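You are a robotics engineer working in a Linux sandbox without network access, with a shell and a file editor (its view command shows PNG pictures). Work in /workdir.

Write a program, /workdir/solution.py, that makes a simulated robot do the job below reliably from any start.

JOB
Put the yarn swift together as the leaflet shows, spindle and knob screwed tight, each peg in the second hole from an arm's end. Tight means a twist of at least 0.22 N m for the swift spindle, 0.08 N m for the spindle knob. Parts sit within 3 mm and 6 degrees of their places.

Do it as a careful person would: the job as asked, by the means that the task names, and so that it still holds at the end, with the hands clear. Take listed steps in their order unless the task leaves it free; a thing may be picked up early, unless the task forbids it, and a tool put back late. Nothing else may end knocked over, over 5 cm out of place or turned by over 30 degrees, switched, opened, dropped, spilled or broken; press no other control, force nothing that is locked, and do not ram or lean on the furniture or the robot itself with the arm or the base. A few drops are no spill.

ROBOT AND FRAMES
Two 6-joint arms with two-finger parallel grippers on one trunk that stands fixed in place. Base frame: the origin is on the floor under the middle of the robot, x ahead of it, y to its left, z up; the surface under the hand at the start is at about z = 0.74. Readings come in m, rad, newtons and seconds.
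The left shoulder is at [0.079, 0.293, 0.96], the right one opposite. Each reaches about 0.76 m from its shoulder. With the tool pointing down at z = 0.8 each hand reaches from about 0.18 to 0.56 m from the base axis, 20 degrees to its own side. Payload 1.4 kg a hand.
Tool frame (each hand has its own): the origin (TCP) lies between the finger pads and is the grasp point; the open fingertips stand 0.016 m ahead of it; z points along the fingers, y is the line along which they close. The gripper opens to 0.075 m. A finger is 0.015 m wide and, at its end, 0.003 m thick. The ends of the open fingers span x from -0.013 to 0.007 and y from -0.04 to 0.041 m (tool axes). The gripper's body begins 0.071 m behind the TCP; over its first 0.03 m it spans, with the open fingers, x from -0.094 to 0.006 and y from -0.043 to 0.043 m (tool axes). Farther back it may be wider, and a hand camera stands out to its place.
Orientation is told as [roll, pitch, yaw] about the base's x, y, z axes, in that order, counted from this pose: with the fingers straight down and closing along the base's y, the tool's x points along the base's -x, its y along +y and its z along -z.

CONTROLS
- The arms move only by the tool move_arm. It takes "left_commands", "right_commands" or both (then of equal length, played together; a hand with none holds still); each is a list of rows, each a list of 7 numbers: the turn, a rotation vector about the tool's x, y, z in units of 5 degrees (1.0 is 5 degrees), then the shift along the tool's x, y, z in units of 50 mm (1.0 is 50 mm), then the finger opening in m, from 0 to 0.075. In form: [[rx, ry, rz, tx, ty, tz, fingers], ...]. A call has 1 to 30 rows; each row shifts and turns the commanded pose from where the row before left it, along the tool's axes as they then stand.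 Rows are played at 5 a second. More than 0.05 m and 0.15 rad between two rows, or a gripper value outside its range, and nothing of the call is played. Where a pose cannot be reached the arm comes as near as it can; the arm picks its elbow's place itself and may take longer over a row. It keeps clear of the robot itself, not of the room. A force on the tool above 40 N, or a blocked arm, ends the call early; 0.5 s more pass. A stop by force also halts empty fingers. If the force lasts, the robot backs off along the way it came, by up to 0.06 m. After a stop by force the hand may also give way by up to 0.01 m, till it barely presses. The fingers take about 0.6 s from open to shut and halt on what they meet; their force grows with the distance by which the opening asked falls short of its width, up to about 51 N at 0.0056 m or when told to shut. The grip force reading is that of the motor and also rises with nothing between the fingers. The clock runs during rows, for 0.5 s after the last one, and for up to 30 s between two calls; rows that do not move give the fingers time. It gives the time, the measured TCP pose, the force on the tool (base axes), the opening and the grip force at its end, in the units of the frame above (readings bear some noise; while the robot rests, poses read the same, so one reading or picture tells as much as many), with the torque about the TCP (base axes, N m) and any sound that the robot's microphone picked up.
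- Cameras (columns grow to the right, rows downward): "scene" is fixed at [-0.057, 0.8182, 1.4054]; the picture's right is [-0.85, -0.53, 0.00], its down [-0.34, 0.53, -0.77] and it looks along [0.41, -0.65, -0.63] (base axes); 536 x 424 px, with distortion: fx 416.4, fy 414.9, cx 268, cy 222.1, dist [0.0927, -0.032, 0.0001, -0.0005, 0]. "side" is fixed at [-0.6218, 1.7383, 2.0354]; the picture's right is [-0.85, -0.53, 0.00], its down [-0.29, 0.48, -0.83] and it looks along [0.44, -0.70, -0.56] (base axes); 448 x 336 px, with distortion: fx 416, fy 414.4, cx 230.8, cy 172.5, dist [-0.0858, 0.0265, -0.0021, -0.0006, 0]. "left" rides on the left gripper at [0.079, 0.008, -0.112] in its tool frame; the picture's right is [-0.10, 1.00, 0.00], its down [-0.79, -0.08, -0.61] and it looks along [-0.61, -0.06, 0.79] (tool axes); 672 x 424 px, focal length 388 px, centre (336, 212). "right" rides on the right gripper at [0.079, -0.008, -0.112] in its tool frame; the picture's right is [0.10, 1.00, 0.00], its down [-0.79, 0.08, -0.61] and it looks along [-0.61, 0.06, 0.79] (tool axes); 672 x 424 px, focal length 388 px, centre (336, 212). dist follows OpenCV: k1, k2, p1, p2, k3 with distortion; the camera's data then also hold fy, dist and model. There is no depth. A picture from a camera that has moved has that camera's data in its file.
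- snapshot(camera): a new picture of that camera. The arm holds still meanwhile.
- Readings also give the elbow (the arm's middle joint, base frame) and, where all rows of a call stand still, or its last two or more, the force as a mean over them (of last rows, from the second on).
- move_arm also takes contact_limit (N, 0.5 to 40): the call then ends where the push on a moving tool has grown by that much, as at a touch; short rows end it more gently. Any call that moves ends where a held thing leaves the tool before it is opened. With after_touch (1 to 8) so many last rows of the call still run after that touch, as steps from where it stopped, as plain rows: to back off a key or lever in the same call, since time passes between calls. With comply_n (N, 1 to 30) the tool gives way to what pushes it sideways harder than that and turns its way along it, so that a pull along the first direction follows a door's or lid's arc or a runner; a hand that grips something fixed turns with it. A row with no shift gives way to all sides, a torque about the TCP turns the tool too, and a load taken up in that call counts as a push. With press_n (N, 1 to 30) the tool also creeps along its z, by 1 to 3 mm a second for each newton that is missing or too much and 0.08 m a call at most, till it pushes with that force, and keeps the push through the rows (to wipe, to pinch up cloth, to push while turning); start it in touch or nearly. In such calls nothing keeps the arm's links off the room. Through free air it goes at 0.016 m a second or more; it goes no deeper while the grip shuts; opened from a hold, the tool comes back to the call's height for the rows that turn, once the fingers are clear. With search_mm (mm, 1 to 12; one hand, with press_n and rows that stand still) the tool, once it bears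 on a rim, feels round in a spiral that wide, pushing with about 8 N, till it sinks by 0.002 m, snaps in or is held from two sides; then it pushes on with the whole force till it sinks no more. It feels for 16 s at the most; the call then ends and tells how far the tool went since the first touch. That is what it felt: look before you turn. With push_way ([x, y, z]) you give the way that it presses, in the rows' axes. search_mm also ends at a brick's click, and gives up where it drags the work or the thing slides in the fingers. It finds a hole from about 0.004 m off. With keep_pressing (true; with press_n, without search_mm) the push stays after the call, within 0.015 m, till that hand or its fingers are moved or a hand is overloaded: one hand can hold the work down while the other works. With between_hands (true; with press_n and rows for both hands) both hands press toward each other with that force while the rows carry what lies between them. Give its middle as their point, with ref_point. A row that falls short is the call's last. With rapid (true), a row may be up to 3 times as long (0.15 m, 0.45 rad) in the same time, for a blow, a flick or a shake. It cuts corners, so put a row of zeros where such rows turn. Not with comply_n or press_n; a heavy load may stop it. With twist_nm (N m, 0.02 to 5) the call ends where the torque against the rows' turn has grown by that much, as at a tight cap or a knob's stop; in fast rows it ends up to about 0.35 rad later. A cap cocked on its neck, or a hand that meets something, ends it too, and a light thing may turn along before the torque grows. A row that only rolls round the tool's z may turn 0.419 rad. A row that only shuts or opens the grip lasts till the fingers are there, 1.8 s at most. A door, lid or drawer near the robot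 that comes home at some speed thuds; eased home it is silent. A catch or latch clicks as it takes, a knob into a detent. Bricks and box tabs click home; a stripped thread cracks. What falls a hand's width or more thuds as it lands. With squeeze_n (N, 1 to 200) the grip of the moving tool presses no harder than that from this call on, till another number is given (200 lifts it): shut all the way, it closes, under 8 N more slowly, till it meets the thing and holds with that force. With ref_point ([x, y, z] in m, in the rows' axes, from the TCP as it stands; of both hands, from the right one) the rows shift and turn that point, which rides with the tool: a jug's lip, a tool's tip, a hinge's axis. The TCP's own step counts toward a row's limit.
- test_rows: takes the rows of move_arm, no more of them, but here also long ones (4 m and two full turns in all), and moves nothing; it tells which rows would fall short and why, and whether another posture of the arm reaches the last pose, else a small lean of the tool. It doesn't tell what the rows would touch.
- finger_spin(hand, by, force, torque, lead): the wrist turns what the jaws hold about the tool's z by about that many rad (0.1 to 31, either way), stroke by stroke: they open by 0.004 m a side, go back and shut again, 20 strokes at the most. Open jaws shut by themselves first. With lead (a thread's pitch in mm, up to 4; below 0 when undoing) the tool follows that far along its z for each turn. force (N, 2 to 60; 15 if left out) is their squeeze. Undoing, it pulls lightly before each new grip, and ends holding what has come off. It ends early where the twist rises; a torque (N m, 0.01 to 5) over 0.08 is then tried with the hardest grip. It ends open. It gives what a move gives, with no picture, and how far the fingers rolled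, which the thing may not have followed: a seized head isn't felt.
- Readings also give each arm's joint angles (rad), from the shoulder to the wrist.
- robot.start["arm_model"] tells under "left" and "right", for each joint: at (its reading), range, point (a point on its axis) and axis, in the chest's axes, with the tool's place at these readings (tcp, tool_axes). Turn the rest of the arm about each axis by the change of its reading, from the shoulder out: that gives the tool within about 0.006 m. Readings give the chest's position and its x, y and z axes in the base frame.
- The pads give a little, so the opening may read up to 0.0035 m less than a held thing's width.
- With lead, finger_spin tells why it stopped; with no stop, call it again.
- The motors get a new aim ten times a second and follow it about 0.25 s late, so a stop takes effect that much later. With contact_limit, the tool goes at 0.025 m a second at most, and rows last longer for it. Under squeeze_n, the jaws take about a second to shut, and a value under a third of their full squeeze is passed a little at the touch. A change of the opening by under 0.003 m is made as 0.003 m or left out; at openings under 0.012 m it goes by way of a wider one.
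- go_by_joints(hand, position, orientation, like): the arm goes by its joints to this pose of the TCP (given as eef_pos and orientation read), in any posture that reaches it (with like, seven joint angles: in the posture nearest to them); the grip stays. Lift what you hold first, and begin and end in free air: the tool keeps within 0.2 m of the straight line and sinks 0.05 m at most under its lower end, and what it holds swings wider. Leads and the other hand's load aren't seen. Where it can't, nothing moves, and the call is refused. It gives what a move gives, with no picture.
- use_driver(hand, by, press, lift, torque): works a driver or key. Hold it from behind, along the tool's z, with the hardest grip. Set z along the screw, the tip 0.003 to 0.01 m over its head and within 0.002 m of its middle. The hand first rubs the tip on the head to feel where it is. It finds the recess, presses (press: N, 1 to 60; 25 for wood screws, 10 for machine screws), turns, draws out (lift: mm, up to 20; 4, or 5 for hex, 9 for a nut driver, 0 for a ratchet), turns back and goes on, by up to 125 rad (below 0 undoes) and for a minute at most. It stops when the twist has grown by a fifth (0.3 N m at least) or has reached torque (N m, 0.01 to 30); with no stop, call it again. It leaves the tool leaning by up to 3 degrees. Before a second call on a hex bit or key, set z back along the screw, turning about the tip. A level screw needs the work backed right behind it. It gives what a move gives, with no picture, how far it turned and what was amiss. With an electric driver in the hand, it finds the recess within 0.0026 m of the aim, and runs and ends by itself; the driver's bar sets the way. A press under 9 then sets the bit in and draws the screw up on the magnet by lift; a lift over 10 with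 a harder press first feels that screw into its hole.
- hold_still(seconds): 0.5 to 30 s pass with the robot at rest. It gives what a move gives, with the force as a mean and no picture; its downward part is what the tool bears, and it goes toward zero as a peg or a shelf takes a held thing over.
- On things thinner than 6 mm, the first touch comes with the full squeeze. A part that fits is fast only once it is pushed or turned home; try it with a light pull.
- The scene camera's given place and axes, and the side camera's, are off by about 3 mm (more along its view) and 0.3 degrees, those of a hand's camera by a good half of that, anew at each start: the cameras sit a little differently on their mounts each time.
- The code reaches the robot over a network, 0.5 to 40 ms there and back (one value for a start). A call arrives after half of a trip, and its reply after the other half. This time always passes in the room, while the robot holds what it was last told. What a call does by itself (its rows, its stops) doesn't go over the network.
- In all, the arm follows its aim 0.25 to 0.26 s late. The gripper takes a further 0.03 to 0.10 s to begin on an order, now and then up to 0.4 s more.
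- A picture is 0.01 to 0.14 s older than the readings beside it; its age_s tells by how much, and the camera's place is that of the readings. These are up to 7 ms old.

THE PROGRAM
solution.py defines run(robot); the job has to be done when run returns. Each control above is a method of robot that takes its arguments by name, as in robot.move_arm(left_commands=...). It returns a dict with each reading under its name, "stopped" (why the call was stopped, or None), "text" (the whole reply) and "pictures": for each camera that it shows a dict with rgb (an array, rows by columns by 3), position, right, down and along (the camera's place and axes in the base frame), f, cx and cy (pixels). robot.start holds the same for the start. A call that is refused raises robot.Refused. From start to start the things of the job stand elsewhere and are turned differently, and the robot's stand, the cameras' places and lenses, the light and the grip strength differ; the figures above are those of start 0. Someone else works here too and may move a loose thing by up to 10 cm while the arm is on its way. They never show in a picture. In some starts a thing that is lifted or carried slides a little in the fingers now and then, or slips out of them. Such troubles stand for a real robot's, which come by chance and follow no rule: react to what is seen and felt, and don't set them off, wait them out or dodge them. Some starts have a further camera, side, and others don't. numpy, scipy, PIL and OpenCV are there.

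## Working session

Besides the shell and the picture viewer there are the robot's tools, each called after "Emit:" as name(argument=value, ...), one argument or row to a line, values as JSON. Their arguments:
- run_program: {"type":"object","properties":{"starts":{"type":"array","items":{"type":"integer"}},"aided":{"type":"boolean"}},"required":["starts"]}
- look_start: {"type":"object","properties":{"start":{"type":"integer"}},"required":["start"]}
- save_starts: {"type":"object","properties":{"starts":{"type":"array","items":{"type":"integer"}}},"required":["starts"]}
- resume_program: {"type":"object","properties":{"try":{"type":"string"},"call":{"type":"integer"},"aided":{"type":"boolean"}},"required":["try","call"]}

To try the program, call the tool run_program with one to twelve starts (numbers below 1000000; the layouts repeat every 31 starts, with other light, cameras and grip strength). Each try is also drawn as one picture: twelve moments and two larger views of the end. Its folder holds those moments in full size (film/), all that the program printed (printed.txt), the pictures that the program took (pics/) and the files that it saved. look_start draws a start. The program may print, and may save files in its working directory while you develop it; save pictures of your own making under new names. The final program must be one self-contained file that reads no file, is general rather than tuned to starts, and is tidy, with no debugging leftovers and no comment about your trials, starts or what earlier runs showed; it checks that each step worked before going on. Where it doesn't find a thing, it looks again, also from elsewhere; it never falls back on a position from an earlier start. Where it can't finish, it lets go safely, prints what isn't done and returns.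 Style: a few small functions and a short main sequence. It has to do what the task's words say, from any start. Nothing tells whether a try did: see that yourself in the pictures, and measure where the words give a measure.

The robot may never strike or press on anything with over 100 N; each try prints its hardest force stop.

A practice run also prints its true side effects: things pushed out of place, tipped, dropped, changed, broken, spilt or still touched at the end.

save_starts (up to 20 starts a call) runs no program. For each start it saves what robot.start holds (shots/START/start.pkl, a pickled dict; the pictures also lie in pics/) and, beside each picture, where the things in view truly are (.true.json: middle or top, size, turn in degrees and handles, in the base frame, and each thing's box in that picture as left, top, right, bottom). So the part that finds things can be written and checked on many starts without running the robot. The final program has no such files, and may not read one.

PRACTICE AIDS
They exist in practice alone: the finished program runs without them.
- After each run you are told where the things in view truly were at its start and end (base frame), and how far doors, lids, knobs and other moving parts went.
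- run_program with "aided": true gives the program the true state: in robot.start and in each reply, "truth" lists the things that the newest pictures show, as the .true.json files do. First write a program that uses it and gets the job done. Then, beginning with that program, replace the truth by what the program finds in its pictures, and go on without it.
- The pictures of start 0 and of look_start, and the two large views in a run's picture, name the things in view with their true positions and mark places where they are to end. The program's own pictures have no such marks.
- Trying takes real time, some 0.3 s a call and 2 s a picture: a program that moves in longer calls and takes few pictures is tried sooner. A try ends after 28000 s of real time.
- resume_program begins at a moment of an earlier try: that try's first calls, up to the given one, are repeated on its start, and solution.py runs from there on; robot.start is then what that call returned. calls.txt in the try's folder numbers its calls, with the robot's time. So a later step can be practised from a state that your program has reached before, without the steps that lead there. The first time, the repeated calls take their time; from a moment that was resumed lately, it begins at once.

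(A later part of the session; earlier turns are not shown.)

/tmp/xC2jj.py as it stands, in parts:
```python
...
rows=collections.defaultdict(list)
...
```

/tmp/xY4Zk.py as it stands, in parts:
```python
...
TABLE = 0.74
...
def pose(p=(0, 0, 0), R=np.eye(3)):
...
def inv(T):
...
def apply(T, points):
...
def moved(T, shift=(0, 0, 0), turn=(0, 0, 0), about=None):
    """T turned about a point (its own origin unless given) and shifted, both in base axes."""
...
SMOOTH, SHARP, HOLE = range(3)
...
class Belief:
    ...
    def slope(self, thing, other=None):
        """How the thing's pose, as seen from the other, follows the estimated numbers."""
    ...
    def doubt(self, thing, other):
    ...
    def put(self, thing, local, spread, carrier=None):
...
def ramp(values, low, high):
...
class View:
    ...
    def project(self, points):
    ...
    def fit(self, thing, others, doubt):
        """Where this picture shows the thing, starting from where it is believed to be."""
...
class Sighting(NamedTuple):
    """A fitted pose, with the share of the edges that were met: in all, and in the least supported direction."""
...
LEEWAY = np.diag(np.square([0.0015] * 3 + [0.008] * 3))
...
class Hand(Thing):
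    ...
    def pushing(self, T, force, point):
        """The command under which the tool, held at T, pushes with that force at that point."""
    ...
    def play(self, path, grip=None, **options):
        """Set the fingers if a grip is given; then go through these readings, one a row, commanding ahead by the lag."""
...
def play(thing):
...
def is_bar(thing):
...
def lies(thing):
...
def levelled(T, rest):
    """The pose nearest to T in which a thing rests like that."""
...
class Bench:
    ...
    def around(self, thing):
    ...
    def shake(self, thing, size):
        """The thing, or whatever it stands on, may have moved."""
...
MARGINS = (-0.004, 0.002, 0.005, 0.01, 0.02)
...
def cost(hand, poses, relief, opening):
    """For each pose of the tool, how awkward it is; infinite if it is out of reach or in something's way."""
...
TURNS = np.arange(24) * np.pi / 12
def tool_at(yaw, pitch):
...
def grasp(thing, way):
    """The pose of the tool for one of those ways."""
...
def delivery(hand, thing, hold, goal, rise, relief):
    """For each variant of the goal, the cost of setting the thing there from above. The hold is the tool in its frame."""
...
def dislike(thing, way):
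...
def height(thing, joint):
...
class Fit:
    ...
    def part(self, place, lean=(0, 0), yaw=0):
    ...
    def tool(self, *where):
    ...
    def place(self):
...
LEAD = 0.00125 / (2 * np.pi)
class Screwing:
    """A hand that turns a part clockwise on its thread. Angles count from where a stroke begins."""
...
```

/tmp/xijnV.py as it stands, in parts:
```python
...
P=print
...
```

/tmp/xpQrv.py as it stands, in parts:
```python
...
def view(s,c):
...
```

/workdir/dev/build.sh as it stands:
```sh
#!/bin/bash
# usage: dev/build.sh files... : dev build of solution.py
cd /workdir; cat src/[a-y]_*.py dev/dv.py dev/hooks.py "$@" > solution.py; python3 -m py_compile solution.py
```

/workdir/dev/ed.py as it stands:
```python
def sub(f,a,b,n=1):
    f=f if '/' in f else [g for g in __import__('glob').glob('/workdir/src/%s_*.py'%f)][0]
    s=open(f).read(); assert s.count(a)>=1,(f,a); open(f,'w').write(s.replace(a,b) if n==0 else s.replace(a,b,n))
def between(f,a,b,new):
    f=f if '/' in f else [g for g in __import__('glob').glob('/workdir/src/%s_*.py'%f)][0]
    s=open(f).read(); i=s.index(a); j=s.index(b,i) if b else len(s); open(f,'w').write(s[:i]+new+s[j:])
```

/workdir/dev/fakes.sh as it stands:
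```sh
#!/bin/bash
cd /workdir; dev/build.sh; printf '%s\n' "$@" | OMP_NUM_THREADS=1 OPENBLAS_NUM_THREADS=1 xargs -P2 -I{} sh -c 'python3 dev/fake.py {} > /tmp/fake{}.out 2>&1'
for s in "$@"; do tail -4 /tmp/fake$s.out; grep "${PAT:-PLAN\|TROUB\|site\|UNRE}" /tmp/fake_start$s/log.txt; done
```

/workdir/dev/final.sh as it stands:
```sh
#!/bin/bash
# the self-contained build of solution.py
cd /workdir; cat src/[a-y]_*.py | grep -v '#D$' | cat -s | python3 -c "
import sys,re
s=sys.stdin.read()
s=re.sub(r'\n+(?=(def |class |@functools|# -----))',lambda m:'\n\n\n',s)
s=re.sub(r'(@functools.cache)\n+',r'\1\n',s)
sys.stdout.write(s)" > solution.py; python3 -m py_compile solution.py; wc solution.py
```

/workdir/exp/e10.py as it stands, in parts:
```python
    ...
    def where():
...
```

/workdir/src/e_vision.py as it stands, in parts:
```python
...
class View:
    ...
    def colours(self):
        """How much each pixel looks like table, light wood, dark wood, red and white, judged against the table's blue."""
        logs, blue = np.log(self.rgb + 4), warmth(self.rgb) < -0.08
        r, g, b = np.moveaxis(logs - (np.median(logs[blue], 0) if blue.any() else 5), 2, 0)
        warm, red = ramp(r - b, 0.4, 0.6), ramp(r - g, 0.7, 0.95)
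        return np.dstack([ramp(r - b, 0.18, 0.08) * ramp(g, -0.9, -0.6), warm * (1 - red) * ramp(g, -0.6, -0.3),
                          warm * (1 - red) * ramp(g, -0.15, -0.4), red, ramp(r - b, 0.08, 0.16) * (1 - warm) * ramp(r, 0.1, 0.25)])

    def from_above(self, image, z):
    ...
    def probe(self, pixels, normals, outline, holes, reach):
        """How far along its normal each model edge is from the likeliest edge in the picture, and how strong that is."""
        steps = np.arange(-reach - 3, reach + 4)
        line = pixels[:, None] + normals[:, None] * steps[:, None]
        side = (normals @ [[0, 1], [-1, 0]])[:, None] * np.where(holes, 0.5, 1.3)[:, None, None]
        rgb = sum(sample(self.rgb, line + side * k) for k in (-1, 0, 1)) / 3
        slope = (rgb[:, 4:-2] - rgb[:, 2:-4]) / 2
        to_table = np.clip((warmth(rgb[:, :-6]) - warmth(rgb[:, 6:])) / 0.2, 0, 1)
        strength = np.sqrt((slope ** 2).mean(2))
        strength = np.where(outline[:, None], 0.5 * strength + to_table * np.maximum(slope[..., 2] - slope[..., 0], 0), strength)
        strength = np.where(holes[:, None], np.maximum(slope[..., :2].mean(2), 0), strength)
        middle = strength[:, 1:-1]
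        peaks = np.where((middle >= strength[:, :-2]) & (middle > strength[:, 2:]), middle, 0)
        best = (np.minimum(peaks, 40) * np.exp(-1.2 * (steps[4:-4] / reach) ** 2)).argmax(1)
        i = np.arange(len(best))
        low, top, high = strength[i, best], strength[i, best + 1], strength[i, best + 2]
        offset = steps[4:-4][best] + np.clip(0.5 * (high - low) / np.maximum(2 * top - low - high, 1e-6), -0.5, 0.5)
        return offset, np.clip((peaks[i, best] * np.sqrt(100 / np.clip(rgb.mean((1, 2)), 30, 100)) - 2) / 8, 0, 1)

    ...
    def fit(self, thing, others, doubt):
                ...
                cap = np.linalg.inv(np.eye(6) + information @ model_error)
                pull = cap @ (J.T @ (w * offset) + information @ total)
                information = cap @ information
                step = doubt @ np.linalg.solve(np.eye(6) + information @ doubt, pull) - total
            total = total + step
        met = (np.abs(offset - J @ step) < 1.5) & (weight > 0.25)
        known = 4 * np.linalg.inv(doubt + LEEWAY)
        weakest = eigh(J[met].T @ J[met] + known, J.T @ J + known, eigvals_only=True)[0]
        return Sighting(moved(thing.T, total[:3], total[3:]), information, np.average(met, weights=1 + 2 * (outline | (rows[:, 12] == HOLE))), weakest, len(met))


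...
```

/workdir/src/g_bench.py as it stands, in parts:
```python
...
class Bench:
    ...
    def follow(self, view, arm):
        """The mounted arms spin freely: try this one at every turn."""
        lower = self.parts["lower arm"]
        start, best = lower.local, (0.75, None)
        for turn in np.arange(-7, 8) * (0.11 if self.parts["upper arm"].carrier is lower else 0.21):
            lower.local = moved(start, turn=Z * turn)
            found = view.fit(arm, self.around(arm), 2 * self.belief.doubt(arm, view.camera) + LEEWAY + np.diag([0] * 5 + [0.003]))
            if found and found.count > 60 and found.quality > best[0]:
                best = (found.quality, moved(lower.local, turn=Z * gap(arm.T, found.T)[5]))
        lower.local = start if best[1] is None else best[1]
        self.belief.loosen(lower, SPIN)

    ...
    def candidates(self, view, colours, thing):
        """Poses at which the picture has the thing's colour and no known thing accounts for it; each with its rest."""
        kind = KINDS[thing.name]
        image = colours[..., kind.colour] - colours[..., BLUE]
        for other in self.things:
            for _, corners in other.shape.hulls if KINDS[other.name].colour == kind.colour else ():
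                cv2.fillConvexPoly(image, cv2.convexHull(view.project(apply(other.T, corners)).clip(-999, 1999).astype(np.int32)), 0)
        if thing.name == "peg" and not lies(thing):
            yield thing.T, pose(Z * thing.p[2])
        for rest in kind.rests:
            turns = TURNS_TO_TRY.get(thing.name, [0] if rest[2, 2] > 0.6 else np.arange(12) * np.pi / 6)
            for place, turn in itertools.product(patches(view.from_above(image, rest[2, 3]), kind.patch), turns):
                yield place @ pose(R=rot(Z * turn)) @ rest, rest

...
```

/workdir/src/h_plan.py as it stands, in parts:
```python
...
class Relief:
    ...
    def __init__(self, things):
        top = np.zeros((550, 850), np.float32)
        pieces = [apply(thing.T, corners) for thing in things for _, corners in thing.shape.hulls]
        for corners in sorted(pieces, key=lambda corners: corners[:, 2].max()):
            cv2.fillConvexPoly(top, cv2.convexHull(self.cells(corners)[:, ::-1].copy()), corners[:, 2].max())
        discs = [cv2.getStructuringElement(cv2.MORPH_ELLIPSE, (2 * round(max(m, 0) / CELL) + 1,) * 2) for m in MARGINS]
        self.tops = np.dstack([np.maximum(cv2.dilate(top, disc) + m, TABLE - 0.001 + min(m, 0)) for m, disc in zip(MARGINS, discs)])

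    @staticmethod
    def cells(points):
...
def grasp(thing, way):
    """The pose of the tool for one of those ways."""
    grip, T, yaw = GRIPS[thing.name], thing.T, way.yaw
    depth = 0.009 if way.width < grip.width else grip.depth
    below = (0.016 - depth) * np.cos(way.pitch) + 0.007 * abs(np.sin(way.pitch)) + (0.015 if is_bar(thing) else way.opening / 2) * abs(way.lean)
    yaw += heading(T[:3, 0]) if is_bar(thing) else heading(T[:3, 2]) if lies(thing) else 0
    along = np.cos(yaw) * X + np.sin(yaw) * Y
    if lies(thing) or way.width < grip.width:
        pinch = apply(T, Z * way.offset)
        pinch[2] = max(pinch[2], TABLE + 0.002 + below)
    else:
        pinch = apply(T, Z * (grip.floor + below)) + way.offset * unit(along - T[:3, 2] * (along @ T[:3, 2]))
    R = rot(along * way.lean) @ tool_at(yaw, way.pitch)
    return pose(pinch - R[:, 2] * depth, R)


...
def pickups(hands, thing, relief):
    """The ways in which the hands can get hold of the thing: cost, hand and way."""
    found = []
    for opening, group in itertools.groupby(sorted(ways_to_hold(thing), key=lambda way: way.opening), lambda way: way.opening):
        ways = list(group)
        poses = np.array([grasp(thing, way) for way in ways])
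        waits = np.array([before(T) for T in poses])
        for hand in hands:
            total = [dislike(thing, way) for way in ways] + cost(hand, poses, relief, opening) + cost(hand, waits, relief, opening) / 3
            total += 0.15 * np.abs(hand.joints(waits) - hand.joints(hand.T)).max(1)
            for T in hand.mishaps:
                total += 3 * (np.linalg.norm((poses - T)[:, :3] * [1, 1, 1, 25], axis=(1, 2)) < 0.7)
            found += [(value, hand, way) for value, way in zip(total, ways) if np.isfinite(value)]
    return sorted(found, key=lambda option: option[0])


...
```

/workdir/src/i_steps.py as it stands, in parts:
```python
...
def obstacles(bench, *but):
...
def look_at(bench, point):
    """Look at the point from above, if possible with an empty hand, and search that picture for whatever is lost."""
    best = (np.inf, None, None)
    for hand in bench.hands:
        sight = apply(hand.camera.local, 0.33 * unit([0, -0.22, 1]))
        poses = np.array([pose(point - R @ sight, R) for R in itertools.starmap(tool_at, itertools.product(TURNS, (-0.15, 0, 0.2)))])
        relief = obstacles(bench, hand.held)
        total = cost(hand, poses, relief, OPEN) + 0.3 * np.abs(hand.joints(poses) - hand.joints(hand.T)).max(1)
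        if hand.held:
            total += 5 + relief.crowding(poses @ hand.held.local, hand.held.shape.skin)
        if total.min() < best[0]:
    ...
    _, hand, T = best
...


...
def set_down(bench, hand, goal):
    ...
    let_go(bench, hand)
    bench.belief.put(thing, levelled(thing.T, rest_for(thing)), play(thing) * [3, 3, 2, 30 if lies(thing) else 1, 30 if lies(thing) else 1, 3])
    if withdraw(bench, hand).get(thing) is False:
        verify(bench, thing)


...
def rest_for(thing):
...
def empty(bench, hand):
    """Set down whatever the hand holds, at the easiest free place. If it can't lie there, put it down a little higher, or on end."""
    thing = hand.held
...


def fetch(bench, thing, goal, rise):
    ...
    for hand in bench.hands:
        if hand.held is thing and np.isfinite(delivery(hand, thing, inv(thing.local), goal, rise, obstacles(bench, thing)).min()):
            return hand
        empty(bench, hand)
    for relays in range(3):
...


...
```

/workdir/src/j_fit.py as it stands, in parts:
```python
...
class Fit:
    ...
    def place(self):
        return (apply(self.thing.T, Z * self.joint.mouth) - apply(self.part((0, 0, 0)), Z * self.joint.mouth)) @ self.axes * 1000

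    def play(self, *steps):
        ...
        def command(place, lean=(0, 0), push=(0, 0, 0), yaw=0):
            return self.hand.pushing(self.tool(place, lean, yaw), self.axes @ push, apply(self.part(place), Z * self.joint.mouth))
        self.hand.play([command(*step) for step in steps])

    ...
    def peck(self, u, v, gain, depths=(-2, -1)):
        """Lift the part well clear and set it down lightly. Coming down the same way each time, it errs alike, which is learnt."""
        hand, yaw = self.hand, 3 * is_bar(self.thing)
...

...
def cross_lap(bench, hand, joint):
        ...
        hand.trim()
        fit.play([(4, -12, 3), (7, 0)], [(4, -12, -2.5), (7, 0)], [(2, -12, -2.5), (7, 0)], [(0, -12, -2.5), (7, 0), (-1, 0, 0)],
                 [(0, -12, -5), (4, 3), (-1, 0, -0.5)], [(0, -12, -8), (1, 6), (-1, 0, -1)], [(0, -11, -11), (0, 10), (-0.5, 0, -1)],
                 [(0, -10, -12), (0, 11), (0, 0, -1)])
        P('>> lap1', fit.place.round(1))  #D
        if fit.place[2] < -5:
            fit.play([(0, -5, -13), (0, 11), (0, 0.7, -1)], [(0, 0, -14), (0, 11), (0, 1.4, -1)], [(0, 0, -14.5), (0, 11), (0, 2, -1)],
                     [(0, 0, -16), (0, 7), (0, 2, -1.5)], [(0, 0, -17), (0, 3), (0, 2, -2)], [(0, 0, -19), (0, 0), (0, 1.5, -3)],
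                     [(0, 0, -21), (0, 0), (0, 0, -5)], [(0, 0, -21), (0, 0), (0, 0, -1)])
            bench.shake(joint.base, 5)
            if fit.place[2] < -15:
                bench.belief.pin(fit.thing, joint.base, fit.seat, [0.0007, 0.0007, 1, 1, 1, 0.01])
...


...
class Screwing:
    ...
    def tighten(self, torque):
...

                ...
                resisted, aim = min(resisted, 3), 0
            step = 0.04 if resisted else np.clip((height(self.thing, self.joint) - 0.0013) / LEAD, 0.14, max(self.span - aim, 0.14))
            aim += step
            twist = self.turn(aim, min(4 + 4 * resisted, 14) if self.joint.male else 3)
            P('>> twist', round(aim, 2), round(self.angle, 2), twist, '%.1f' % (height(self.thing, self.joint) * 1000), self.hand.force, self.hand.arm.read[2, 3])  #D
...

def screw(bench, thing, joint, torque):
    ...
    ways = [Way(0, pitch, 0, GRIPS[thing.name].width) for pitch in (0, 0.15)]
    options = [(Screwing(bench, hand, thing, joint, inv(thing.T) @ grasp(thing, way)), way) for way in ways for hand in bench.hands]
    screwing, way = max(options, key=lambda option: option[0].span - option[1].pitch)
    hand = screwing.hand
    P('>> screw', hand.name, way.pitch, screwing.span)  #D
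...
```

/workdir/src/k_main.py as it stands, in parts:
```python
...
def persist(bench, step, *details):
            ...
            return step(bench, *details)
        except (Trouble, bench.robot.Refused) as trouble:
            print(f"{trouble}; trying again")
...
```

```bash
cd /workdir; PYTHONPATH=dev python3 - <<'E'
from ed import *
sub('e','''        return np.dstack([ramp(r - b, 0.18, 0.08) * ramp(g, -0.9, -0.6), warm * (1 - red) * ramp(g, -0.6, -0.3),
                          warm * (1 - red) * ramp(g, -0.15, -0.4), red, ramp(r - b, 0.08, 0.16) * (1 - warm) * ramp(r, 0.1, 0.25)])
''','''        table = ramp(r - b, 0.18, 0.08) * ramp(g, -0.9, -0.6)
        light, dark = warm * (1 - red) * ramp(g, -0.6, -0.3), warm * (1 - red) * ramp(g, -0.15, -0.4)
        white = ramp(r - b, 0.08, 0.16) * (1 - warm) * ramp(r, 0.1, 0.25)
        return np.dstack([table, light, dark, red, white])
''')
sub('e','''        strength = np.where(outline[:, None], 0.5 * strength + to_table * np.maximum(slope[..., 2] - slope[..., 0], 0), strength)
''','''        bluer = np.maximum(slope[..., 2] - slope[..., 0], 0)
        strength = np.where(outline[:, None], 0.5 * strength + to_table * bluer, strength)
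''')
sub('e','''        return Sighting(moved(thing.T, total[:3], total[3:]), information, np.average(met, weights=1 + 2 * (outline | (rows[:, 12] == HOLE))), weakest, len(met))
''','''        share = np.average(met, weights=1 + 2 * (outline | (rows[:, 12] == HOLE)))
        return Sighting(moved(thing.T, total[:3], total[3:]), information, share, weakest, len(met))
''')
sub('g','''            found = view.fit(arm, self.around(arm), 2 * self.belief.doubt(arm, view.camera) + LEEWAY + np.diag([0] * 5 + [0.003]))
''','''            doubt = 2 * self.belief.doubt(arm, view.camera) + LEEWAY + np.diag([0] * 5 + [0.003])
            found = view.fit(arm, self.around(arm), doubt)
''')
sub('g','''                cv2.fillConvexPoly(image, cv2.convexHull(view.project(apply(other.T, corners)).clip(-999, 1999).astype(np.int32)), 0)
''','''                pixels = view.project(apply(other.T, corners)).clip(-999, 1999).astype(np.int32)
                cv2.fillConvexPoly(image, cv2.convexHull(pixels), 0)
''')
sub('h','''        self.tops = np.dstack([np.maximum(cv2.dilate(top, disc) + m, TABLE - 0.001 + min(m, 0)) for m, disc in zip(MARGINS, discs)])
''','''        self.tops = np.dstack([np.maximum(cv2.dilate(top, disc) + m, TABLE - 0.001 + min(m, 0))
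                               for m, disc in zip(MARGINS, discs)])
''')
sub('h','''    below = (0.016 - depth) * np.cos(way.pitch) + 0.007 * abs(np.sin(way.pitch)) + (0.015 if is_bar(thing) else way.opening / 2) * abs(way.lean)
''','''    below = (0.016 - depth) * np.cos(way.pitch) + 0.007 * abs(np.sin(way.pitch))
    below += (0.015 if is_bar(thing) else way.opening / 2) * abs(way.lean)
''')
sub('h','''            total = [dislike(thing, way) for way in ways] + cost(hand, poses, relief, opening) + cost(hand, waits, relief, opening) / 3
''','''            total = cost(hand, poses, relief, opening) + cost(hand, waits, relief, opening) / 3
            total += [dislike(thing, way) for way in ways]
''')
sub('i','''        poses = np.array([pose(point - R @ sight, R) for R in itertools.starmap(tool_at, itertools.product(TURNS, (-0.15, 0, 0.2)))])
''','''        turns = [tool_at(yaw, pitch) for yaw in TURNS for pitch in (-0.15, 0, 0.2)]
        poses = np.array([pose(point - R @ sight, R) for R in turns])
''')
sub('i','''    bench.belief.put(thing, levelled(thing.T, rest_for(thing)), play(thing) * [3, 3, 2, 30 if lies(thing) else 1, 30 if lies(thing) else 1, 3])
''','''    roll = 30 if lies(thing) else 1
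    bench.belief.put(thing, levelled(thing.T, rest_for(thing)), play(thing) * [3, 3, 2, roll, roll, 3])
''')
sub('i','"""Set down whatever the hand holds, at the easiest free place. If it can\'t lie there, put it down a little higher, or on end."""','"""Set down what the hand holds, at the easiest free place: as it should rest, else a little higher, else on end."""')
sub('i','''        if hand.held is thing and np.isfinite(delivery(hand, thing, inv(thing.local), goal, rise, obstacles(bench, thing)).min()):
            return hand
''','''        if hand.held is thing:
            if np.isfinite(delivery(hand, thing, inv(thing.local), goal, rise, obstacles(bench, thing)).min()):
                return hand
''')
sub('j','''        return (apply(self.thing.T, Z * self.joint.mouth) - apply(self.part((0, 0, 0)), Z * self.joint.mouth)) @ self.axes * 1000
''','''        mouth = Z * self.joint.mouth
        return (apply(self.thing.T, mouth) - apply(self.part((0, 0, 0)), mouth)) @ self.axes * 1000
''')
sub('j','''            return self.hand.pushing(self.tool(place, lean, yaw), self.axes @ push, apply(self.part(place), Z * self.joint.mouth))
''','''            mouth = apply(self.part(place), Z * self.joint.mouth)
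            return self.hand.pushing(self.tool(place, lean, yaw), self.axes @ push, mouth)
''')
sub('j','"""Lift the part well clear and set it down lightly. Coming down the same way each time, it errs alike, which is learnt."""','"""Lift the part clear and set it down lightly. It comes down the same way each time, so its error can be learnt."""')
between('j','        fit.play([(4, -12, 3), (7, 0)]','''        P('>> lap1''','''        fit.play([(4, -12, 3), (7, 0)], [(4, -12, -2.5), (7, 0)], [(2, -12, -2.5), (7, 0)],
                 [(0, -12, -2.5), (7, 0), (-1, 0, 0)], [(0, -12, -5), (4, 3), (-1, 0, -0.5)],
                 [(0, -12, -8), (1, 6), (-1, 0, -1)], [(0, -11, -11), (0, 10), (-0.5, 0, -1)],
                 [(0, -10, -12), (0, 11), (0, 0, -1)])
''')
between('j','            fit.play([(0, -5, -13)','''            bench.shake(joint.base, 5)''','''            fit.play([(0, -5, -13), (0, 11), (0, 0.7, -1)], [(0, 0, -14), (0, 11), (0, 1.4, -1)],
                     [(0, 0, -14.5), (0, 11), (0, 2, -1)], [(0, 0, -16), (0, 7), (0, 2, -1.5)],
                     [(0, 0, -17), (0, 3), (0, 2, -2)], [(0, 0, -19), (0, 0), (0, 1.5, -3)],
                     [(0, 0, -21), (0, 0), (0, 0, -5)], [(0, 0, -21), (0, 0), (0, 0, -1)])
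''')
sub('j','''            step = 0.04 if resisted else np.clip((height(self.thing, self.joint) - 0.0013) / LEAD, 0.14, max(self.span - aim, 0.14))
            aim += step
''','''            free_turn = (height(self.thing, self.joint) - 0.0013) / LEAD
            aim += 0.04 if resisted else np.clip(free_turn, 0.14, max(self.span - aim, 0.14))
''')
sub('j','''    options = [(Screwing(bench, hand, thing, joint, inv(thing.T) @ grasp(thing, way)), way) for way in ways for hand in bench.hands]
''','''    options = [(Screwing(bench, hand, thing, joint, inv(thing.T) @ grasp(thing, way)), way)
               for way in ways for hand in bench.hands]
''')
sub('k','except (Trouble, bench.robot.Refused) as trouble','except (Trouble, ValueError, bench.robot.Refused) as trouble')
E
time PAT='TROUB\|UNRE' dev/fakes.sh 25 8 3 20 2>&1 | cut -c1-200
```

```text
The yarn swift is together.
25 robot 666 s, cpu 46 s
The yarn swift is together.
8 robot 592 s, cpu 36 s
The yarn swift is together.
3 robot 605 s, cpu 25 s
The yarn swift is together.
20 robot 594 s, cpu 32 s
real	1m20.234s
user	2m18.493s
sys	0m1.236s
```

```bash
cd /workdir; dev/final.sh; rm -rf bak/src_033; cp -r src bak/src_033; cp solution.py bak/solution_033.py; grep -nE "P\(|NOTE|checkpoint|versus|Rob\(|open\(|pickle" solution.py | head; python3 -c "print([s%31 for s in (211,210,214,225,206,223,201,219,221,227,203,213)])"
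```

```text
  2156  12989 102954 solution.py
[25, 24, 28, 8, 20, 6, 15, 2, 4, 10, 17, 27]
```

Emit:
run_program(
  starts=[211,210,214,225,206,223,201,219,221,227,203,213],
)

```text
start 211: the program ran to its end; ended at 907 s after 617 calls; force stops 0; side effects: none; picture: runs/033_start211/film.png
truly, at the start (base frame, m): lower swift foot middle [0.202, 0.008, 0.752], turned -83.0 degrees; upper swift foot middle [0.523, 0.368, 0.752], turned 76.0 degrees; bearing ring middle [0.398, 0.149, 0.745], turned -106.0 degrees; swift arm middle [0.294, 0.328, 0.748], turned -87.0 degrees; swift arm middle [0.327, -0.143, 0.748], turned -88.0 degrees; yarn peg middle [0.485, -0.206, 0.805], turned -121.0 degrees; yarn peg middle [0.533, -0.235, 0.805], turned -121.0 degrees; yarn peg middle [0.457, -0.253, 0.805], turned -121.0 degrees; yarn peg middle [0.505, -0.282, 0.805], turned -121.0 degrees; swift spindle middle [0.653, -0.253, 0.758], turned 64.0 degrees; spindle knob middle [0.464, 0.044, 0.751], turned 56.0 degrees; peg block middle [0.517, -0.207, 0.755], turned -121.0 degrees
truly, at the end (base frame, m): lower swift foot middle [0.382, 0.178, 0.752], turned -92.0 degrees; upper swift foot middle [0.383, 0.178, 0.752], turned -1.0 degrees; bearing ring middle [0.382, 0.178, 0.801], turned -177.0 degrees; swift arm middle [0.383, 0.178, 0.814], turned -3.0 degrees; swift arm middle [0.382, 0.178, 0.814], turned 87.0 degrees; yarn peg middle [0.522, 0.171, 0.857], turned 119.0 degrees; yarn peg middle [0.243, 0.185, 0.857], turned 157.0 degrees; yarn peg middle [0.389, 0.318, 0.857], turned 109.0 degrees; yarn peg middle [0.376, 0.039, 0.857], turned -108.0 degrees; swift spindle middle [0.382, 0.178, 0.789], turned 19.0 degrees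; spindle knob middle [0.382, 0.178, 0.835], turned -139.0 degrees; red t-shirt middle [0.395, -0.77, 0.742], its own corners (two of the hem, then the upper outer ends) [[0.177, -0.637, 0.742], [0.204, -0.937, 0.743], [0.516, -0.99, 0.743], [0.475, -0.531, 0.743]], the middle of its top edge [0.574, -0.754, 0.742], 100% lying open
the left arm was stopped: stopped in row 8 (left hand): the held thing left the tool; the commanded pose is now the measured one; trying again
the knob is not where it was; trying again
The yarn swift is together.

start 210: the program ran to its end; ended at 721 s after 522 calls; force stops 0; side effects: none; picture: runs/033_start210/film.png
truly, at the start (base frame, m): lower swift foot middle [0.559, 0.291, 0.752], turned -167.0 degrees; upper swift foot middle [0.572, 0.561, 0.752], turned -84.0 degrees; bearing ring middle [0.542, 0.201, 0.745], turned -166.0 degrees; swift arm middle [0.324, 0.41, 0.748], turned -103.0 degrees; swift arm middle [0.368, -0.064, 0.748], turned -84.0 degrees; yarn peg middle [0.468, -0.076, 0.805], turned -81.0 degrees; yarn peg middle [0.524, -0.067, 0.805], turned -81.0 degrees; yarn peg middle [0.477, -0.13, 0.805], turned -81.0 degrees; yarn peg middle [0.532, -0.122, 0.805], turned -81.0 degrees; swift spindle middle [0.638, 0.163, 0.757], turned -44.0 degrees; spindle knob middle [0.564, 0.137, 0.751], turned 171.0 degrees; red t-shirt middle [0.495, -0.619, 0.742], its own corners (two of the hem, then the upper outer ends) [[0.278, -0.487, 0.742], [0.304, -0.787, 0.743], [0.616, -0.84, 0.743], [0.576, -0.381, 0.743]], the middle of its top edge [0.674, -0.604, 0.742], 100% lying open; peg block middle [0.494, -0.057, 0.755], turned -81.0 degrees
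truly, at the end (base frame, m): lower swift foot middle [0.408, 0.245, 0.752], turned -168.0 degrees; upper swift foot middle [0.408, 0.244, 0.752], turned -78.0 degrees; bearing ring middle [0.408, 0.245, 0.801], turned 70.0 degrees; swift arm middle [0.408, 0.244, 0.814], turned 102.0 degrees; swift arm middle [0.408, 0.244, 0.814], turned 12.0 degrees; yarn peg middle [0.545, 0.274, 0.857], turned -94.0 degrees; yarn peg middle [0.378, 0.381, 0.857], turned -92.0 degrees; yarn peg middle [0.271, 0.214, 0.857], turned -75.0 degrees; yarn peg middle [0.438, 0.108, 0.857], turned -78.0 degrees; swift spindle middle [0.408, 0.245, 0.789], turned -146.0 degrees; spindle knob middle [0.408, 0.245, 0.835], turned -88.0 degrees; red t-shirt middle [0.495, -0.619, 0.742], its own corners (two of the hem, then the upper outer ends) [[0.278, -0.487, 0.742], [0.304, -0.787, 0.743], [0.616, -0.84, 0.743], [0.576, -0.381, 0.743]], the middle of its top edge [0.674, -0.604, 0.742], 100% lying open
The yarn swift is together.

start 214: the program ran to its end; ended at 743 s after 535 calls; force stops 0; side effects: none; picture: runs/033_start214/film.png
truly, at the start (base frame, m): lower swift foot middle [0.302, 0.288, 0.752], turned -87.0 degrees; upper swift foot middle [0.531, 0.366, 0.752], turned -130.0 degrees; bearing ring middle [0.552, 0.204, 0.745], turned 65.0 degrees; swift arm middle [0.373, 0.401, 0.748], turned -91.0 degrees; swift arm middle [0.347, -0.125, 0.748], turned -76.0 degrees; yarn peg middle [0.458, -0.1, 0.805], turned -86.0 degrees; yarn peg middle [0.514, -0.097, 0.805], turned -86.0 degrees; yarn peg middle [0.461, -0.155, 0.805], turned -86.0 degrees; yarn peg middle [0.517, -0.151, 0.805], turned -86.0 degrees; swift spindle middle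 [0.603, -0.075, 0.757], turned 88.0 degrees; spindle knob middle [0.6, 0.074, 0.751], turned 174.0 degrees; peg block middle [0.485, -0.083, 0.755], turned -86.0 degrees; red t-shirt middle [0.495, -0.719, 0.742], its own corners (two of the hem, then the upper outer ends) [[0.278, -0.587, 0.742], [0.304, -0.887, 0.743], [0.616, -0.94, 0.743], [0.576, -0.481, 0.743]], the middle of its top edge [0.675, -0.704, 0.742], 100% lying open
truly, at the end (base frame, m): lower swift foot middle [0.363, 0.213, 0.752], turned -73.0 degrees; upper swift foot middle [0.363, 0.213, 0.752], turned -162.0 degrees; bearing ring middle [0.363, 0.212, 0.801], turned 6.0 degrees; swift arm middle [0.363, 0.212, 0.814], turned -159.0 degrees; swift arm middle [0.363, 0.212, 0.814], turned -69.0 degrees; yarn peg middle [0.414, 0.082, 0.857], turned -54.0 degrees; yarn peg middle [0.493, 0.263, 0.857], turned -100.0 degrees; yarn peg middle [0.232, 0.161, 0.857], turned -23.0 degrees; yarn peg middle [0.312, 0.343, 0.857], turned -102.0 degrees; swift spindle middle [0.363, 0.213, 0.789], turned 70.0 degrees; spindle knob middle [0.363, 0.213, 0.835], turned -95.0 degrees; red t-shirt middle [0.495, -0.719, 0.742], its own corners (two of the hem, then the upper outer ends) [[0.278, -0.587, 0.742], [0.304, -0.887, 0.743], [0.616, -0.94, 0.743], [0.576, -0.481, 0.743]], the middle of its top edge [0.675, -0.704, 0.742], 100% lying open
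The yarn swift is together.

start 225: the program ran to its end; ended at 828 s after 556 calls; force stops 0; side effects: none; picture: runs/033_start225/film.png
truly, at the start (base frame, m): lower swift foot middle [0.512, 0.233, 0.752], turned -94.0 degrees; upper swift foot middle [0.336, 0.402, 0.752], turned -83.0 degrees; bearing ring middle [0.348, 0.219, 0.745], turned 173.0 degrees; swift arm middle [0.203, 0.201, 0.748], turned 88.0 degrees; swift arm middle [0.307, -0.054, 0.748], turned -102.0 degrees; yarn peg middle [0.469, -0.195, 0.805], turned -87.0 degrees; yarn peg middle [0.525, -0.192, 0.805], turned -87.0 degrees; yarn peg middle [0.472, -0.25, 0.805], turned -87.0 degrees; yarn peg middle [0.528, -0.247, 0.805], turned -87.0 degrees; swift spindle middle [0.522, -0.123, 0.795], turned -87.0 degrees; spindle knob middle [0.445, -0.035, 0.751], turned -26.0 degrees; red t-shirt middle [0.395, -0.72, 0.742], its own corners (two of the hem, then the upper outer ends) [[0.177, -0.587, 0.742], [0.204, -0.887, 0.743], [0.516, -0.94, 0.743], [0.475, -0.481, 0.743]], the middle of its top edge [0.574, -0.704, 0.742], 100% lying open; peg block middle [0.497, -0.179, 0.755], turned -87.0 degrees; leaflet middle [0.712, 0.103, 0.873], turned -87.0 degrees
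truly, at the end (base frame, m): lower swift foot middle [0.37, 0.137, 0.752], turned -123.0 degrees; upper swift foot middle [0.37, 0.137, 0.752], turned -33.0 degrees; bearing ring middle [0.37, 0.137, 0.801], turned 96.0 degrees; swift arm middle [0.37, 0.137, 0.814], turned -36.0 degrees; swift arm middle [0.37, 0.137, 0.814], turned -126.0 degrees; yarn peg middle [0.287, 0.024, 0.857], turned -126.0 degrees; yarn peg middle [0.452, 0.251, 0.857], turned -92.0 degrees; yarn peg middle [0.483, 0.055, 0.857], turned -5.0 degrees; yarn peg middle [0.256, 0.219, 0.857], turned -61.0 degrees; swift spindle middle [0.37, 0.137, 0.789], turned -64.0 degrees; spindle knob middle [0.37, 0.137, 0.835], turned 77.0 degrees; red t-shirt middle [0.395, -0.72, 0.742], its own corners (two of the hem, then the upper outer ends) [[0.177, -0.587, 0.742], [0.204, -0.887, 0.743], [0.516, -0.94, 0.743], [0.475, -0.481, 0.743]], the middle of its top edge [0.574, -0.704, 0.742], 100% lying open
The yarn swift is together.

start 206: the program ran to its end; ended at 846 s after 611 calls; force stops 0; side effects: none; picture: runs/033_start206/film.png
truly, at the start (base frame, m): lower swift foot middle [0.411, 0.145, 0.752], turned 1.0 degrees; upper swift foot middle [0.398, 0.37, 0.752], turned -119.0 degrees; bearing ring middle [0.517, 0.048, 0.745], turned 65.0 degrees; swift arm middle [0.204, 0.327, 0.748], turned -89.0 degrees; swift arm middle [0.27, -0.144, 0.748], turned -96.0 degrees; yarn peg middle [0.388, -0.17, 0.805], turned -78.0 degrees; yarn peg middle [0.442, -0.158, 0.805], turned -78.0 degrees; yarn peg middle [0.399, -0.224, 0.805], turned -78.0 degrees; yarn peg middle [0.454, -0.212, 0.805], turned -78.0 degrees; swift spindle middle [0.542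, -0.066, 0.756], turned -95.0 degrees; spindle knob middle [0.368, 0.075, 0.751], turned -165.0 degrees; peg block middle [0.412, -0.149, 0.755], turned -78.0 degrees; leaflet middle [0.702, 0.089, 0.873], turned -87.0 degrees
truly, at the end (base frame, m): lower swift foot middle [0.41, 0.154, 0.752], turned -2.0 degrees; upper swift foot middle [0.41, 0.154, 0.752], turned 89.0 degrees; swift arm middle [0.41, 0.154, 0.814], turned 90.0 degrees; swift arm middle [0.41, 0.154, 0.814], turned 0.0 degrees; yarn peg middle [0.55, 0.154, 0.857], turned -78.0 degrees; yarn peg middle [0.41, 0.014, 0.857], turned -92.0 degrees; yarn peg middle [0.409, 0.294, 0.857], turned -75.0 degrees; yarn peg middle [0.269, 0.154, 0.857], turned -15.0 degrees; swift spindle middle [0.41, 0.154, 0.789], turned 21.0 degrees; spindle knob middle [0.41, 0.154, 0.835], turned -15.0 degrees; red t-shirt middle [0.395, -0.72, 0.742], its own corners (two of the hem, then the upper outer ends) [[0.177, -0.587, 0.742], [0.204, -0.887, 0.743], [0.516, -0.94, 0.743], [0.475, -0.481, 0.743]], the middle of its top edge [0.574, -0.704, 0.742], 100% lying open
The yarn swift is together.

start 223: the program ran to its end; ended at 793 s after 574 calls; force stops 0; side effects: none; picture: runs/033_start223/film.png
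truly, at the start (base frame, m): lower swift foot middle [0.506, 0.175, 0.752], turned -1.0 degrees; upper swift foot middle [0.502, 0.45, 0.752], turned 135.0 degrees; bearing ring middle [0.238, 0.278, 0.745], turned -24.0 degrees; swift arm middle [0.327, 0.327, 0.748], turned -88.0 degrees; swift arm middle [0.269, -0.122, 0.748], turned -89.0 degrees; yarn peg middle [0.497, -0.222, 0.805], turned -63.0 degrees; yarn peg middle [0.547, -0.197, 0.805], turned -63.0 degrees; yarn peg middle [0.522, -0.271, 0.805], turned -63.0 degrees; yarn peg middle [0.572, -0.246, 0.805], turned -63.0 degrees; swift spindle middle [0.495, -0.077, 0.757], turned -12.0 degrees; spindle knob middle [0.544, -0.025, 0.751], turned 13.0 degrees; red t-shirt middle [0.445, -0.72, 0.742], its own corners (two of the hem, then the upper outer ends) [[0.227, -0.587, 0.742], [0.254, -0.887, 0.743], [0.566, -0.94, 0.743], [0.525, -0.481, 0.743]], the middle of its top edge [0.624, -0.704, 0.742], 100% lying open; peg block middle [0.515, -0.196, 0.755], turned -63.0 degrees
truly, at the end (base frame, m): lower swift foot middle [0.404, 0.116, 0.752], turned -16.0 degrees; upper swift foot middle [0.404, 0.116, 0.752], turned 74.0 degrees; bearing ring middle [0.404, 0.116, 0.801], turned -55.0 degrees; swift arm middle [0.404, 0.116, 0.814], turned -104.0 degrees; swift arm middle [0.404, 0.116, 0.814], turned -14.0 degrees; yarn peg middle [0.369, -0.02, 0.857], turned 106.0 degrees; yarn peg middle [0.539, 0.081, 0.857], turned 12.0 degrees; yarn peg middle [0.268, 0.15, 0.857], turned -29.0 degrees; yarn peg middle [0.439, 0.252, 0.857], turned -59.0 degrees; swift spindle middle [0.404, 0.116, 0.789], turned -82.0 degrees; spindle knob middle [0.404, 0.116, 0.835], turned 103.0 degrees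; red t-shirt middle [0.445, -0.72, 0.742], its own corners (two of the hem, then the upper outer ends) [[0.227, -0.587, 0.742], [0.254, -0.887, 0.743], [0.566, -0.94, 0.743], [0.525, -0.481, 0.743]], the middle of its top edge [0.624, -0.704, 0.742], 100% lying open
The yarn swift is together.

start 201: the program ran to its end; ended at 905 s after 626 calls; force stops 0; side effects: none; picture: runs/033_start201/film.png
truly, at the start (base frame, m): lower swift foot middle [0.465, 0.299, 0.752], turned 7.0 degrees; upper swift foot middle [0.467, 0.554, 0.752], turned 91.0 degrees; bearing ring middle [0.416, 0.149, 0.745], turned 109.0 degrees; swift arm middle [0.324, 0.545, 0.748], turned 115.0 degrees; swift arm middle [0.332, 0.035, 0.748], turned -92.0 degrees; yarn peg middle [0.46, -0.044, 0.805], turned -97.0 degrees; yarn peg middle [0.515, -0.051, 0.805], turned -97.0 degrees; yarn peg middle [0.453, -0.099, 0.805], turned -97.0 degrees; yarn peg middle [0.508, -0.106, 0.805], turned -97.0 degrees; swift spindle middle [0.524, 0.018, 0.795], turned -97.0 degrees; spindle knob middle [0.576, 0.153, 0.751], turned 24.0 degrees; red t-shirt middle [0.445, -0.569, 0.742], its own corners (two of the hem, then the upper outer ends) [[0.228, -0.437, 0.742], [0.254, -0.737, 0.743], [0.566, -0.79, 0.743], [0.526, -0.331, 0.743]], the middle of its top edge [0.624, -0.554, 0.742], 100% lying open; peg block middle [0.489, -0.033, 0.755], turned -97.0 degrees
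truly, at the end (base frame, m): lower swift foot middle [0.372, 0.167, 0.752], turned 54.0 degrees; upper swift foot middle [0.372, 0.167, 0.752], turned -36.0 degrees; bearing ring middle [0.372, 0.167, 0.801], turned -2.0 degrees; swift arm middle [0.372, 0.167, 0.814], turned -38.0 degrees; swift arm middle [0.372, 0.167, 0.814], turned -128.0 degrees; yarn peg middle [0.482, 0.082, 0.857], turned -59.0 degrees; yarn peg middle [0.458, 0.278, 0.857], turned -95.0 degrees; yarn peg middle [0.285, 0.057, 0.857], turned -140.0 degrees; yarn peg middle [0.261, 0.253, 0.857], turned -114.0 degrees; swift spindle middle [0.372, 0.167, 0.789], turned -50.0 degrees; spindle knob middle [0.372, 0.167, 0.835], turned 141.0 degrees; red t-shirt middle [0.445, -0.569, 0.742], its own corners (two of the hem, then the upper outer ends) [[0.228, -0.437, 0.742], [0.254, -0.737, 0.743], [0.566, -0.79, 0.743], [0.526, -0.331, 0.743]], the middle of its top edge [0.624, -0.554, 0.742], 100% lying open
the upper foot is not where it was; trying again
the left arm was stopped: stopped in row 4 (left hand): the held thing left the tool; the commanded pose is now the measured one; trying again
The yarn swift is together.

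start 219: the program ran to its end; ended at 728 s after 438 calls; force stops 0; side effects: none; picture: runs/033_start219/film.png
truly, at the start (base frame, m): lower swift foot middle [0.402, 0.175, 0.752], turned 2.0 degrees; upper swift foot middle [0.457, 0.398, 0.752], turned 44.0 degrees; bearing ring middle [0.65, -0.178, 0.745], turned -158.0 degrees; swift arm middle [0.217, 0.422, 0.748], turned -97.0 degrees; swift arm middle [0.219, -0.081, 0.748], turned -94.0 degrees; yarn peg middle [0.393, -0.133, 0.805], turned -120.0 degrees; yarn peg middle [0.441, -0.161, 0.805], turned -120.0 degrees; yarn peg middle [0.365, -0.18, 0.805], turned -120.0 degrees; yarn peg middle [0.413, -0.208, 0.805], turned -120.0 degrees; swift spindle middle [0.551, 0.083, 0.757], turned 163.0 degrees; spindle knob middle [0.442, 0.089, 0.751], turned -119.0 degrees; peg block middle [0.425, -0.134, 0.755], turned -120.0 degrees
truly, at the end (base frame, m): lower swift foot middle [0.406, 0.17, 0.752], turned -1.0 degrees; upper swift foot middle [0.406, 0.17, 0.752], turned -90.0 degrees; bearing ring middle [0.407, 0.17, 0.801], turned -127.0 degrees; swift arm middle [0.402, 0.45, 0.748], turned -152.0 degrees; swift arm middle [0.219, -0.081, 0.748], turned -94.0 degrees; yarn peg middle [0.393, -0.133, 0.805], turned -120.0 degrees; yarn peg middle [0.441, -0.161, 0.805], turned -120.0 degrees; yarn peg middle [0.365, -0.18, 0.805], turned -120.0 degrees; yarn peg middle [0.413, -0.208, 0.805], turned -120.0 degrees; swift spindle middle [0.406, 0.17, 0.789], turned -145.0 degrees; spindle knob middle [0.3, 0.014, 0.752], turned -97.0 degrees; red t-shirt middle [0.395, -0.67, 0.742], its own corners (two of the hem, then the upper outer ends) [[0.177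, -0.537, 0.742], [0.204, -0.837, 0.743], [0.516, -0.89, 0.743], [0.475, -0.431, 0.743]], the middle of its top edge [0.574, -0.654, 0.742], 100% lying open
the upper arm is nowhere to be seen; trying again
the lower arm is not where it was; trying again
the spindle is not where it was; trying again
the spindle is not where it was; trying again
the spindle is not where it was; trying again
the spindle is not where it was; trying again
the spindle is not where it was; trying again
the spindle is not where it was; trying again
Not done: putting the lower arm on, putting the upper arm on, putting the knob on, tightening the knob, setting peg 1, setting peg 2, setting peg 3, setting peg 4, squaring the arms up

start 221: the program ran to its end; ended at 739 s after 522 calls; force stops 0; side effects: none; picture: runs/033_start221/film.png
truly, at the start (base frame, m): lower swift foot middle [0.528, 0.171, 0.752], turned 28.0 degrees; upper swift foot middle [0.522, 0.358, 0.752], turned -4.0 degrees; bearing ring middle [0.658, -0.151, 0.745], turned -104.0 degrees; swift arm middle [0.284, 0.308, 0.748], turned -85.0 degrees; swift arm middle [0.32, -0.138, 0.748], turned -82.0 degrees; yarn peg middle [0.463, -0.199, 0.805], turned -87.0 degrees; yarn peg middle [0.519, -0.196, 0.805], turned -87.0 degrees; yarn peg middle [0.466, -0.254, 0.805], turned -87.0 degrees; yarn peg middle [0.522, -0.251, 0.805], turned -87.0 degrees; swift spindle middle [0.55, -0.071, 0.757], turned 166.0 degrees; spindle knob middle [0.499, 0.009, 0.751], turned 29.0 degrees; peg block middle [0.491, -0.182, 0.755], turned -87.0 degrees
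truly, at the end (base frame, m): lower swift foot middle [0.462, 0.186, 0.752], turned 44.0 degrees; upper swift foot middle [0.462, 0.186, 0.752], turned -45.0 degrees; bearing ring middle [0.462, 0.186, 0.801], turned -99.0 degrees; swift arm middle [0.462, 0.186, 0.814], turned -44.0 degrees; swift arm middle [0.462, 0.186, 0.814], turned -135.0 degrees; yarn peg middle [0.56, 0.286, 0.857], turned 59.0 degrees; yarn peg middle [0.361, 0.284, 0.857], turned 163.0 degrees; yarn peg middle [0.562, 0.088, 0.857], turned 90.0 degrees; yarn peg middle [0.364, 0.086, 0.857], turned -34.0 degrees; swift spindle middle [0.462, 0.186, 0.789], turned 58.0 degrees; spindle knob middle [0.462, 0.186, 0.835], turned 102.0 degrees; red t-shirt middle [0.445, -0.72, 0.742], its own corners (two of the hem, then the upper outer ends) [[0.227, -0.587, 0.742], [0.254, -0.887, 0.743], [0.566, -0.94, 0.743], [0.525, -0.481, 0.743]], the middle of its top edge [0.624, -0.704, 0.742], 100% lying open
the lower foot is not where it was; trying again
The yarn swift is together.

start 227: the program ran to its end; ended at 684 s after 462 calls; force stops 0; side effects: none; picture: runs/033_start227/film.png
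truly, at the start (base frame, m): lower swift foot middle [0.406, 0.128, 0.752], turned -2.0 degrees; upper swift foot middle [0.485, 0.336, 0.752], turned -148.0 degrees; bearing ring middle [0.22, 0.023, 0.745], turned -139.0 degrees; swift arm middle [0.261, 0.4, 0.748], turned 82.0 degrees; swift arm middle [0.334, -0.166, 0.748], turned -100.0 degrees; yarn peg middle [0.446, -0.192, 0.805], turned -82.0 degrees; yarn peg middle [0.501, -0.184, 0.805], turned -82.0 degrees; yarn peg middle [0.454, -0.246, 0.805], turned -82.0 degrees; yarn peg middle [0.509, -0.238, 0.805], turned -82.0 degrees; swift spindle middle [0.551, 0.017, 0.757], turned 57.0 degrees; spindle knob middle [0.47, -0.008, 0.751], turned -151.0 degrees; peg block middle [0.472, -0.173, 0.755], turned -82.0 degrees; red t-shirt middle [0.395, -0.72, 0.742], its own corners (two of the hem, then the upper outer ends) [[0.177, -0.587, 0.742], [0.204, -0.887, 0.743], [0.516, -0.94, 0.743], [0.475, -0.481, 0.743]], the middle of its top edge [0.574, -0.704, 0.742], 100% lying open; leaflet middle [0.734, 0.13, 0.873], turned -90.0 degrees
truly, at the end (base frame, m): lower swift foot middle [0.407, 0.165, 0.752], turned 42.0 degrees; upper swift foot middle [0.407, 0.165, 0.752], turned 133.0 degrees; bearing ring middle [0.407, 0.165, 0.801], turned 141.0 degrees; swift arm middle [0.407, 0.165, 0.814], turned -47.0 degrees; swift arm middle [0.407, 0.165, 0.814], turned 43.0 degrees; yarn peg middle [0.51, 0.26, 0.857], turned -80.0 degrees; yarn peg middle [0.312, 0.268, 0.857], turned -91.0 degrees; yarn peg middle [0.304, 0.07, 0.857], turned 100.0 degrees; yarn peg middle [0.502, 0.062, 0.857], turned -99.0 degrees; swift spindle middle [0.407, 0.165, 0.789], turned 100.0 degrees; spindle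 knob middle [0.407, 0.165, 0.835], turned 42.0 degrees; red t-shirt middle [0.395, -0.72, 0.742], its own corners (two of the hem, then the upper outer ends) [[0.177, -0.587, 0.742], [0.204, -0.887, 0.743], [0.516, -0.94, 0.743], [0.475, -0.481, 0.743]], the middle of its top edge [0.574, -0.704, 0.742], 100% lying open
The yarn swift is together.

start 203: the program ran to its end; ended at 583 s after 435 calls; force stops 0; side effects: none; picture: runs/033_start203/film.png
truly, at the start (base frame, m): lower swift foot middle [0.332, 0.231, 0.752], turned -1.0 degrees; upper swift foot middle [0.481, 0.509, 0.752], turned 179.0 degrees; bearing ring middle [0.566, 0.32, 0.745], turned 154.0 degrees; swift arm middle [0.225, 0.497, 0.748], turned -99.0 degrees; swift arm middle [0.241, -0.016, 0.748], turned -76.0 degrees; yarn peg middle [0.383, -0.028, 0.805], turned -117.0 degrees; yarn peg middle [0.433, -0.054, 0.805], turned -117.0 degrees; yarn peg middle [0.358, -0.077, 0.805], turned -117.0 degrees; yarn peg middle [0.408, -0.103, 0.805], turned -117.0 degrees; swift spindle middle [0.465, 0.009, 0.795], turned -117.0 degrees; spindle knob middle [0.554, 0.142, 0.751], turned -9.0 degrees; red t-shirt middle [0.395, -0.619, 0.742], its own corners (two of the hem, then the upper outer ends) [[0.178, -0.487, 0.742], [0.204, -0.787, 0.743], [0.516, -0.84, 0.743], [0.476, -0.381, 0.743]], the middle of its top edge [0.574, -0.604, 0.742], 100% lying open; peg block middle [0.415, -0.027, 0.755], turned -117.0 degrees
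truly, at the end (base frame, m): lower swift foot middle [0.387, 0.206, 0.752], turned 47.0 degrees; upper swift foot middle [0.386, 0.206, 0.752], turned 137.0 degrees; bearing ring middle [0.387, 0.206, 0.801], turned 39.0 degrees; swift arm middle [0.386, 0.206, 0.814], turned 137.0 degrees; swift arm middle [0.387, 0.206, 0.814], turned 47.0 degrees; yarn peg middle [0.292, 0.103, 0.857], turned -176.0 degrees; yarn peg middle [0.489, 0.111, 0.857], turned -104.0 degrees; yarn peg middle [0.482, 0.309, 0.857], turned -104.0 degrees; yarn peg middle [0.284, 0.301, 0.857], turned -134.0 degrees; swift spindle middle [0.387, 0.206, 0.789], turned -95.0 degrees; spindle knob middle [0.387, 0.206, 0.835], turned -18.0 degrees; red t-shirt middle [0.395, -0.619, 0.742], its own corners (two of the hem, then the upper outer ends) [[0.178, -0.487, 0.742], [0.204, -0.787, 0.743], [0.516, -0.84, 0.743], [0.476, -0.381, 0.743]], the middle of its top edge [0.574, -0.604, 0.742], 100% lying open
The yarn swift is together.

start 213: the program ran to its end; ended at 762 s after 534 calls; force stops 0; side effects: none; picture: runs/033_start213/film.png
truly, at the start (base frame, m): lower swift foot middle [0.416, 0.189, 0.752], turned 174.0 degrees; upper swift foot middle [0.582, 0.361, 0.752], turned 48.0 degrees; bearing ring middle [0.291, 0.08, 0.745], turned -165.0 degrees; swift arm middle [0.374, 0.464, 0.748], turned -72.0 degrees; swift arm middle [0.367, -0.074, 0.748], turned -96.0 degrees; yarn peg middle [0.45, -0.169, 0.805], turned -92.0 degrees; yarn peg middle [0.506, -0.172, 0.805], turned -92.0 degrees; yarn peg middle [0.448, -0.224, 0.805], turned -92.0 degrees; yarn peg middle [0.504, -0.227, 0.805], turned -92.0 degrees; swift spindle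 middle [0.548, -0.044, 0.757], turned 179.0 degrees; spindle knob middle [0.514, 0.081, 0.751], turned 112.0 degrees; red t-shirt middle [0.495, -0.67, 0.742], its own corners (two of the hem, then the upper outer ends) [[0.277, -0.537, 0.742], [0.304, -0.837, 0.743], [0.616, -0.89, 0.743], [0.575, -0.431, 0.743]], the middle of its top edge [0.674, -0.654, 0.742], 100% lying open; peg block middle [0.479, -0.156, 0.755], turned -92.0 degrees
truly, at the end (base frame, m): lower swift foot middle [0.388, 0.266, 0.752], turned -121.0 degrees; upper swift foot middle [0.388, 0.266, 0.752], turned -31.0 degrees; bearing ring middle [0.388, 0.266, 0.801], turned 64.0 degrees; swift arm middle [0.388, 0.266, 0.814], turned 151.0 degrees; swift arm middle [0.388, 0.266, 0.814], turned 61.0 degrees; yarn peg middle [0.455, 0.389, 0.857], turned -89.0 degrees; yarn peg middle [0.511, 0.199, 0.857], turned -16.0 degrees; yarn peg middle [0.321, 0.143, 0.857], turned -107.0 degrees; yarn peg middle [0.265, 0.333, 0.857], turned -72.0 degrees; swift spindle middle [0.388, 0.266, 0.789], turned 78.0 degrees; spindle knob middle [0.388, 0.266, 0.835], turned -54.0 degrees; red t-shirt middle [0.495, -0.67, 0.742], its own corners (two of the hem, then the upper outer ends) [[0.277, -0.537, 0.742], [0.304, -0.837, 0.743], [0.616, -0.89, 0.743], [0.575, -0.431, 0.743]], the middle of its top edge [0.674, -0.654, 0.742], 100% lying open
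The yarn swift is together.
```

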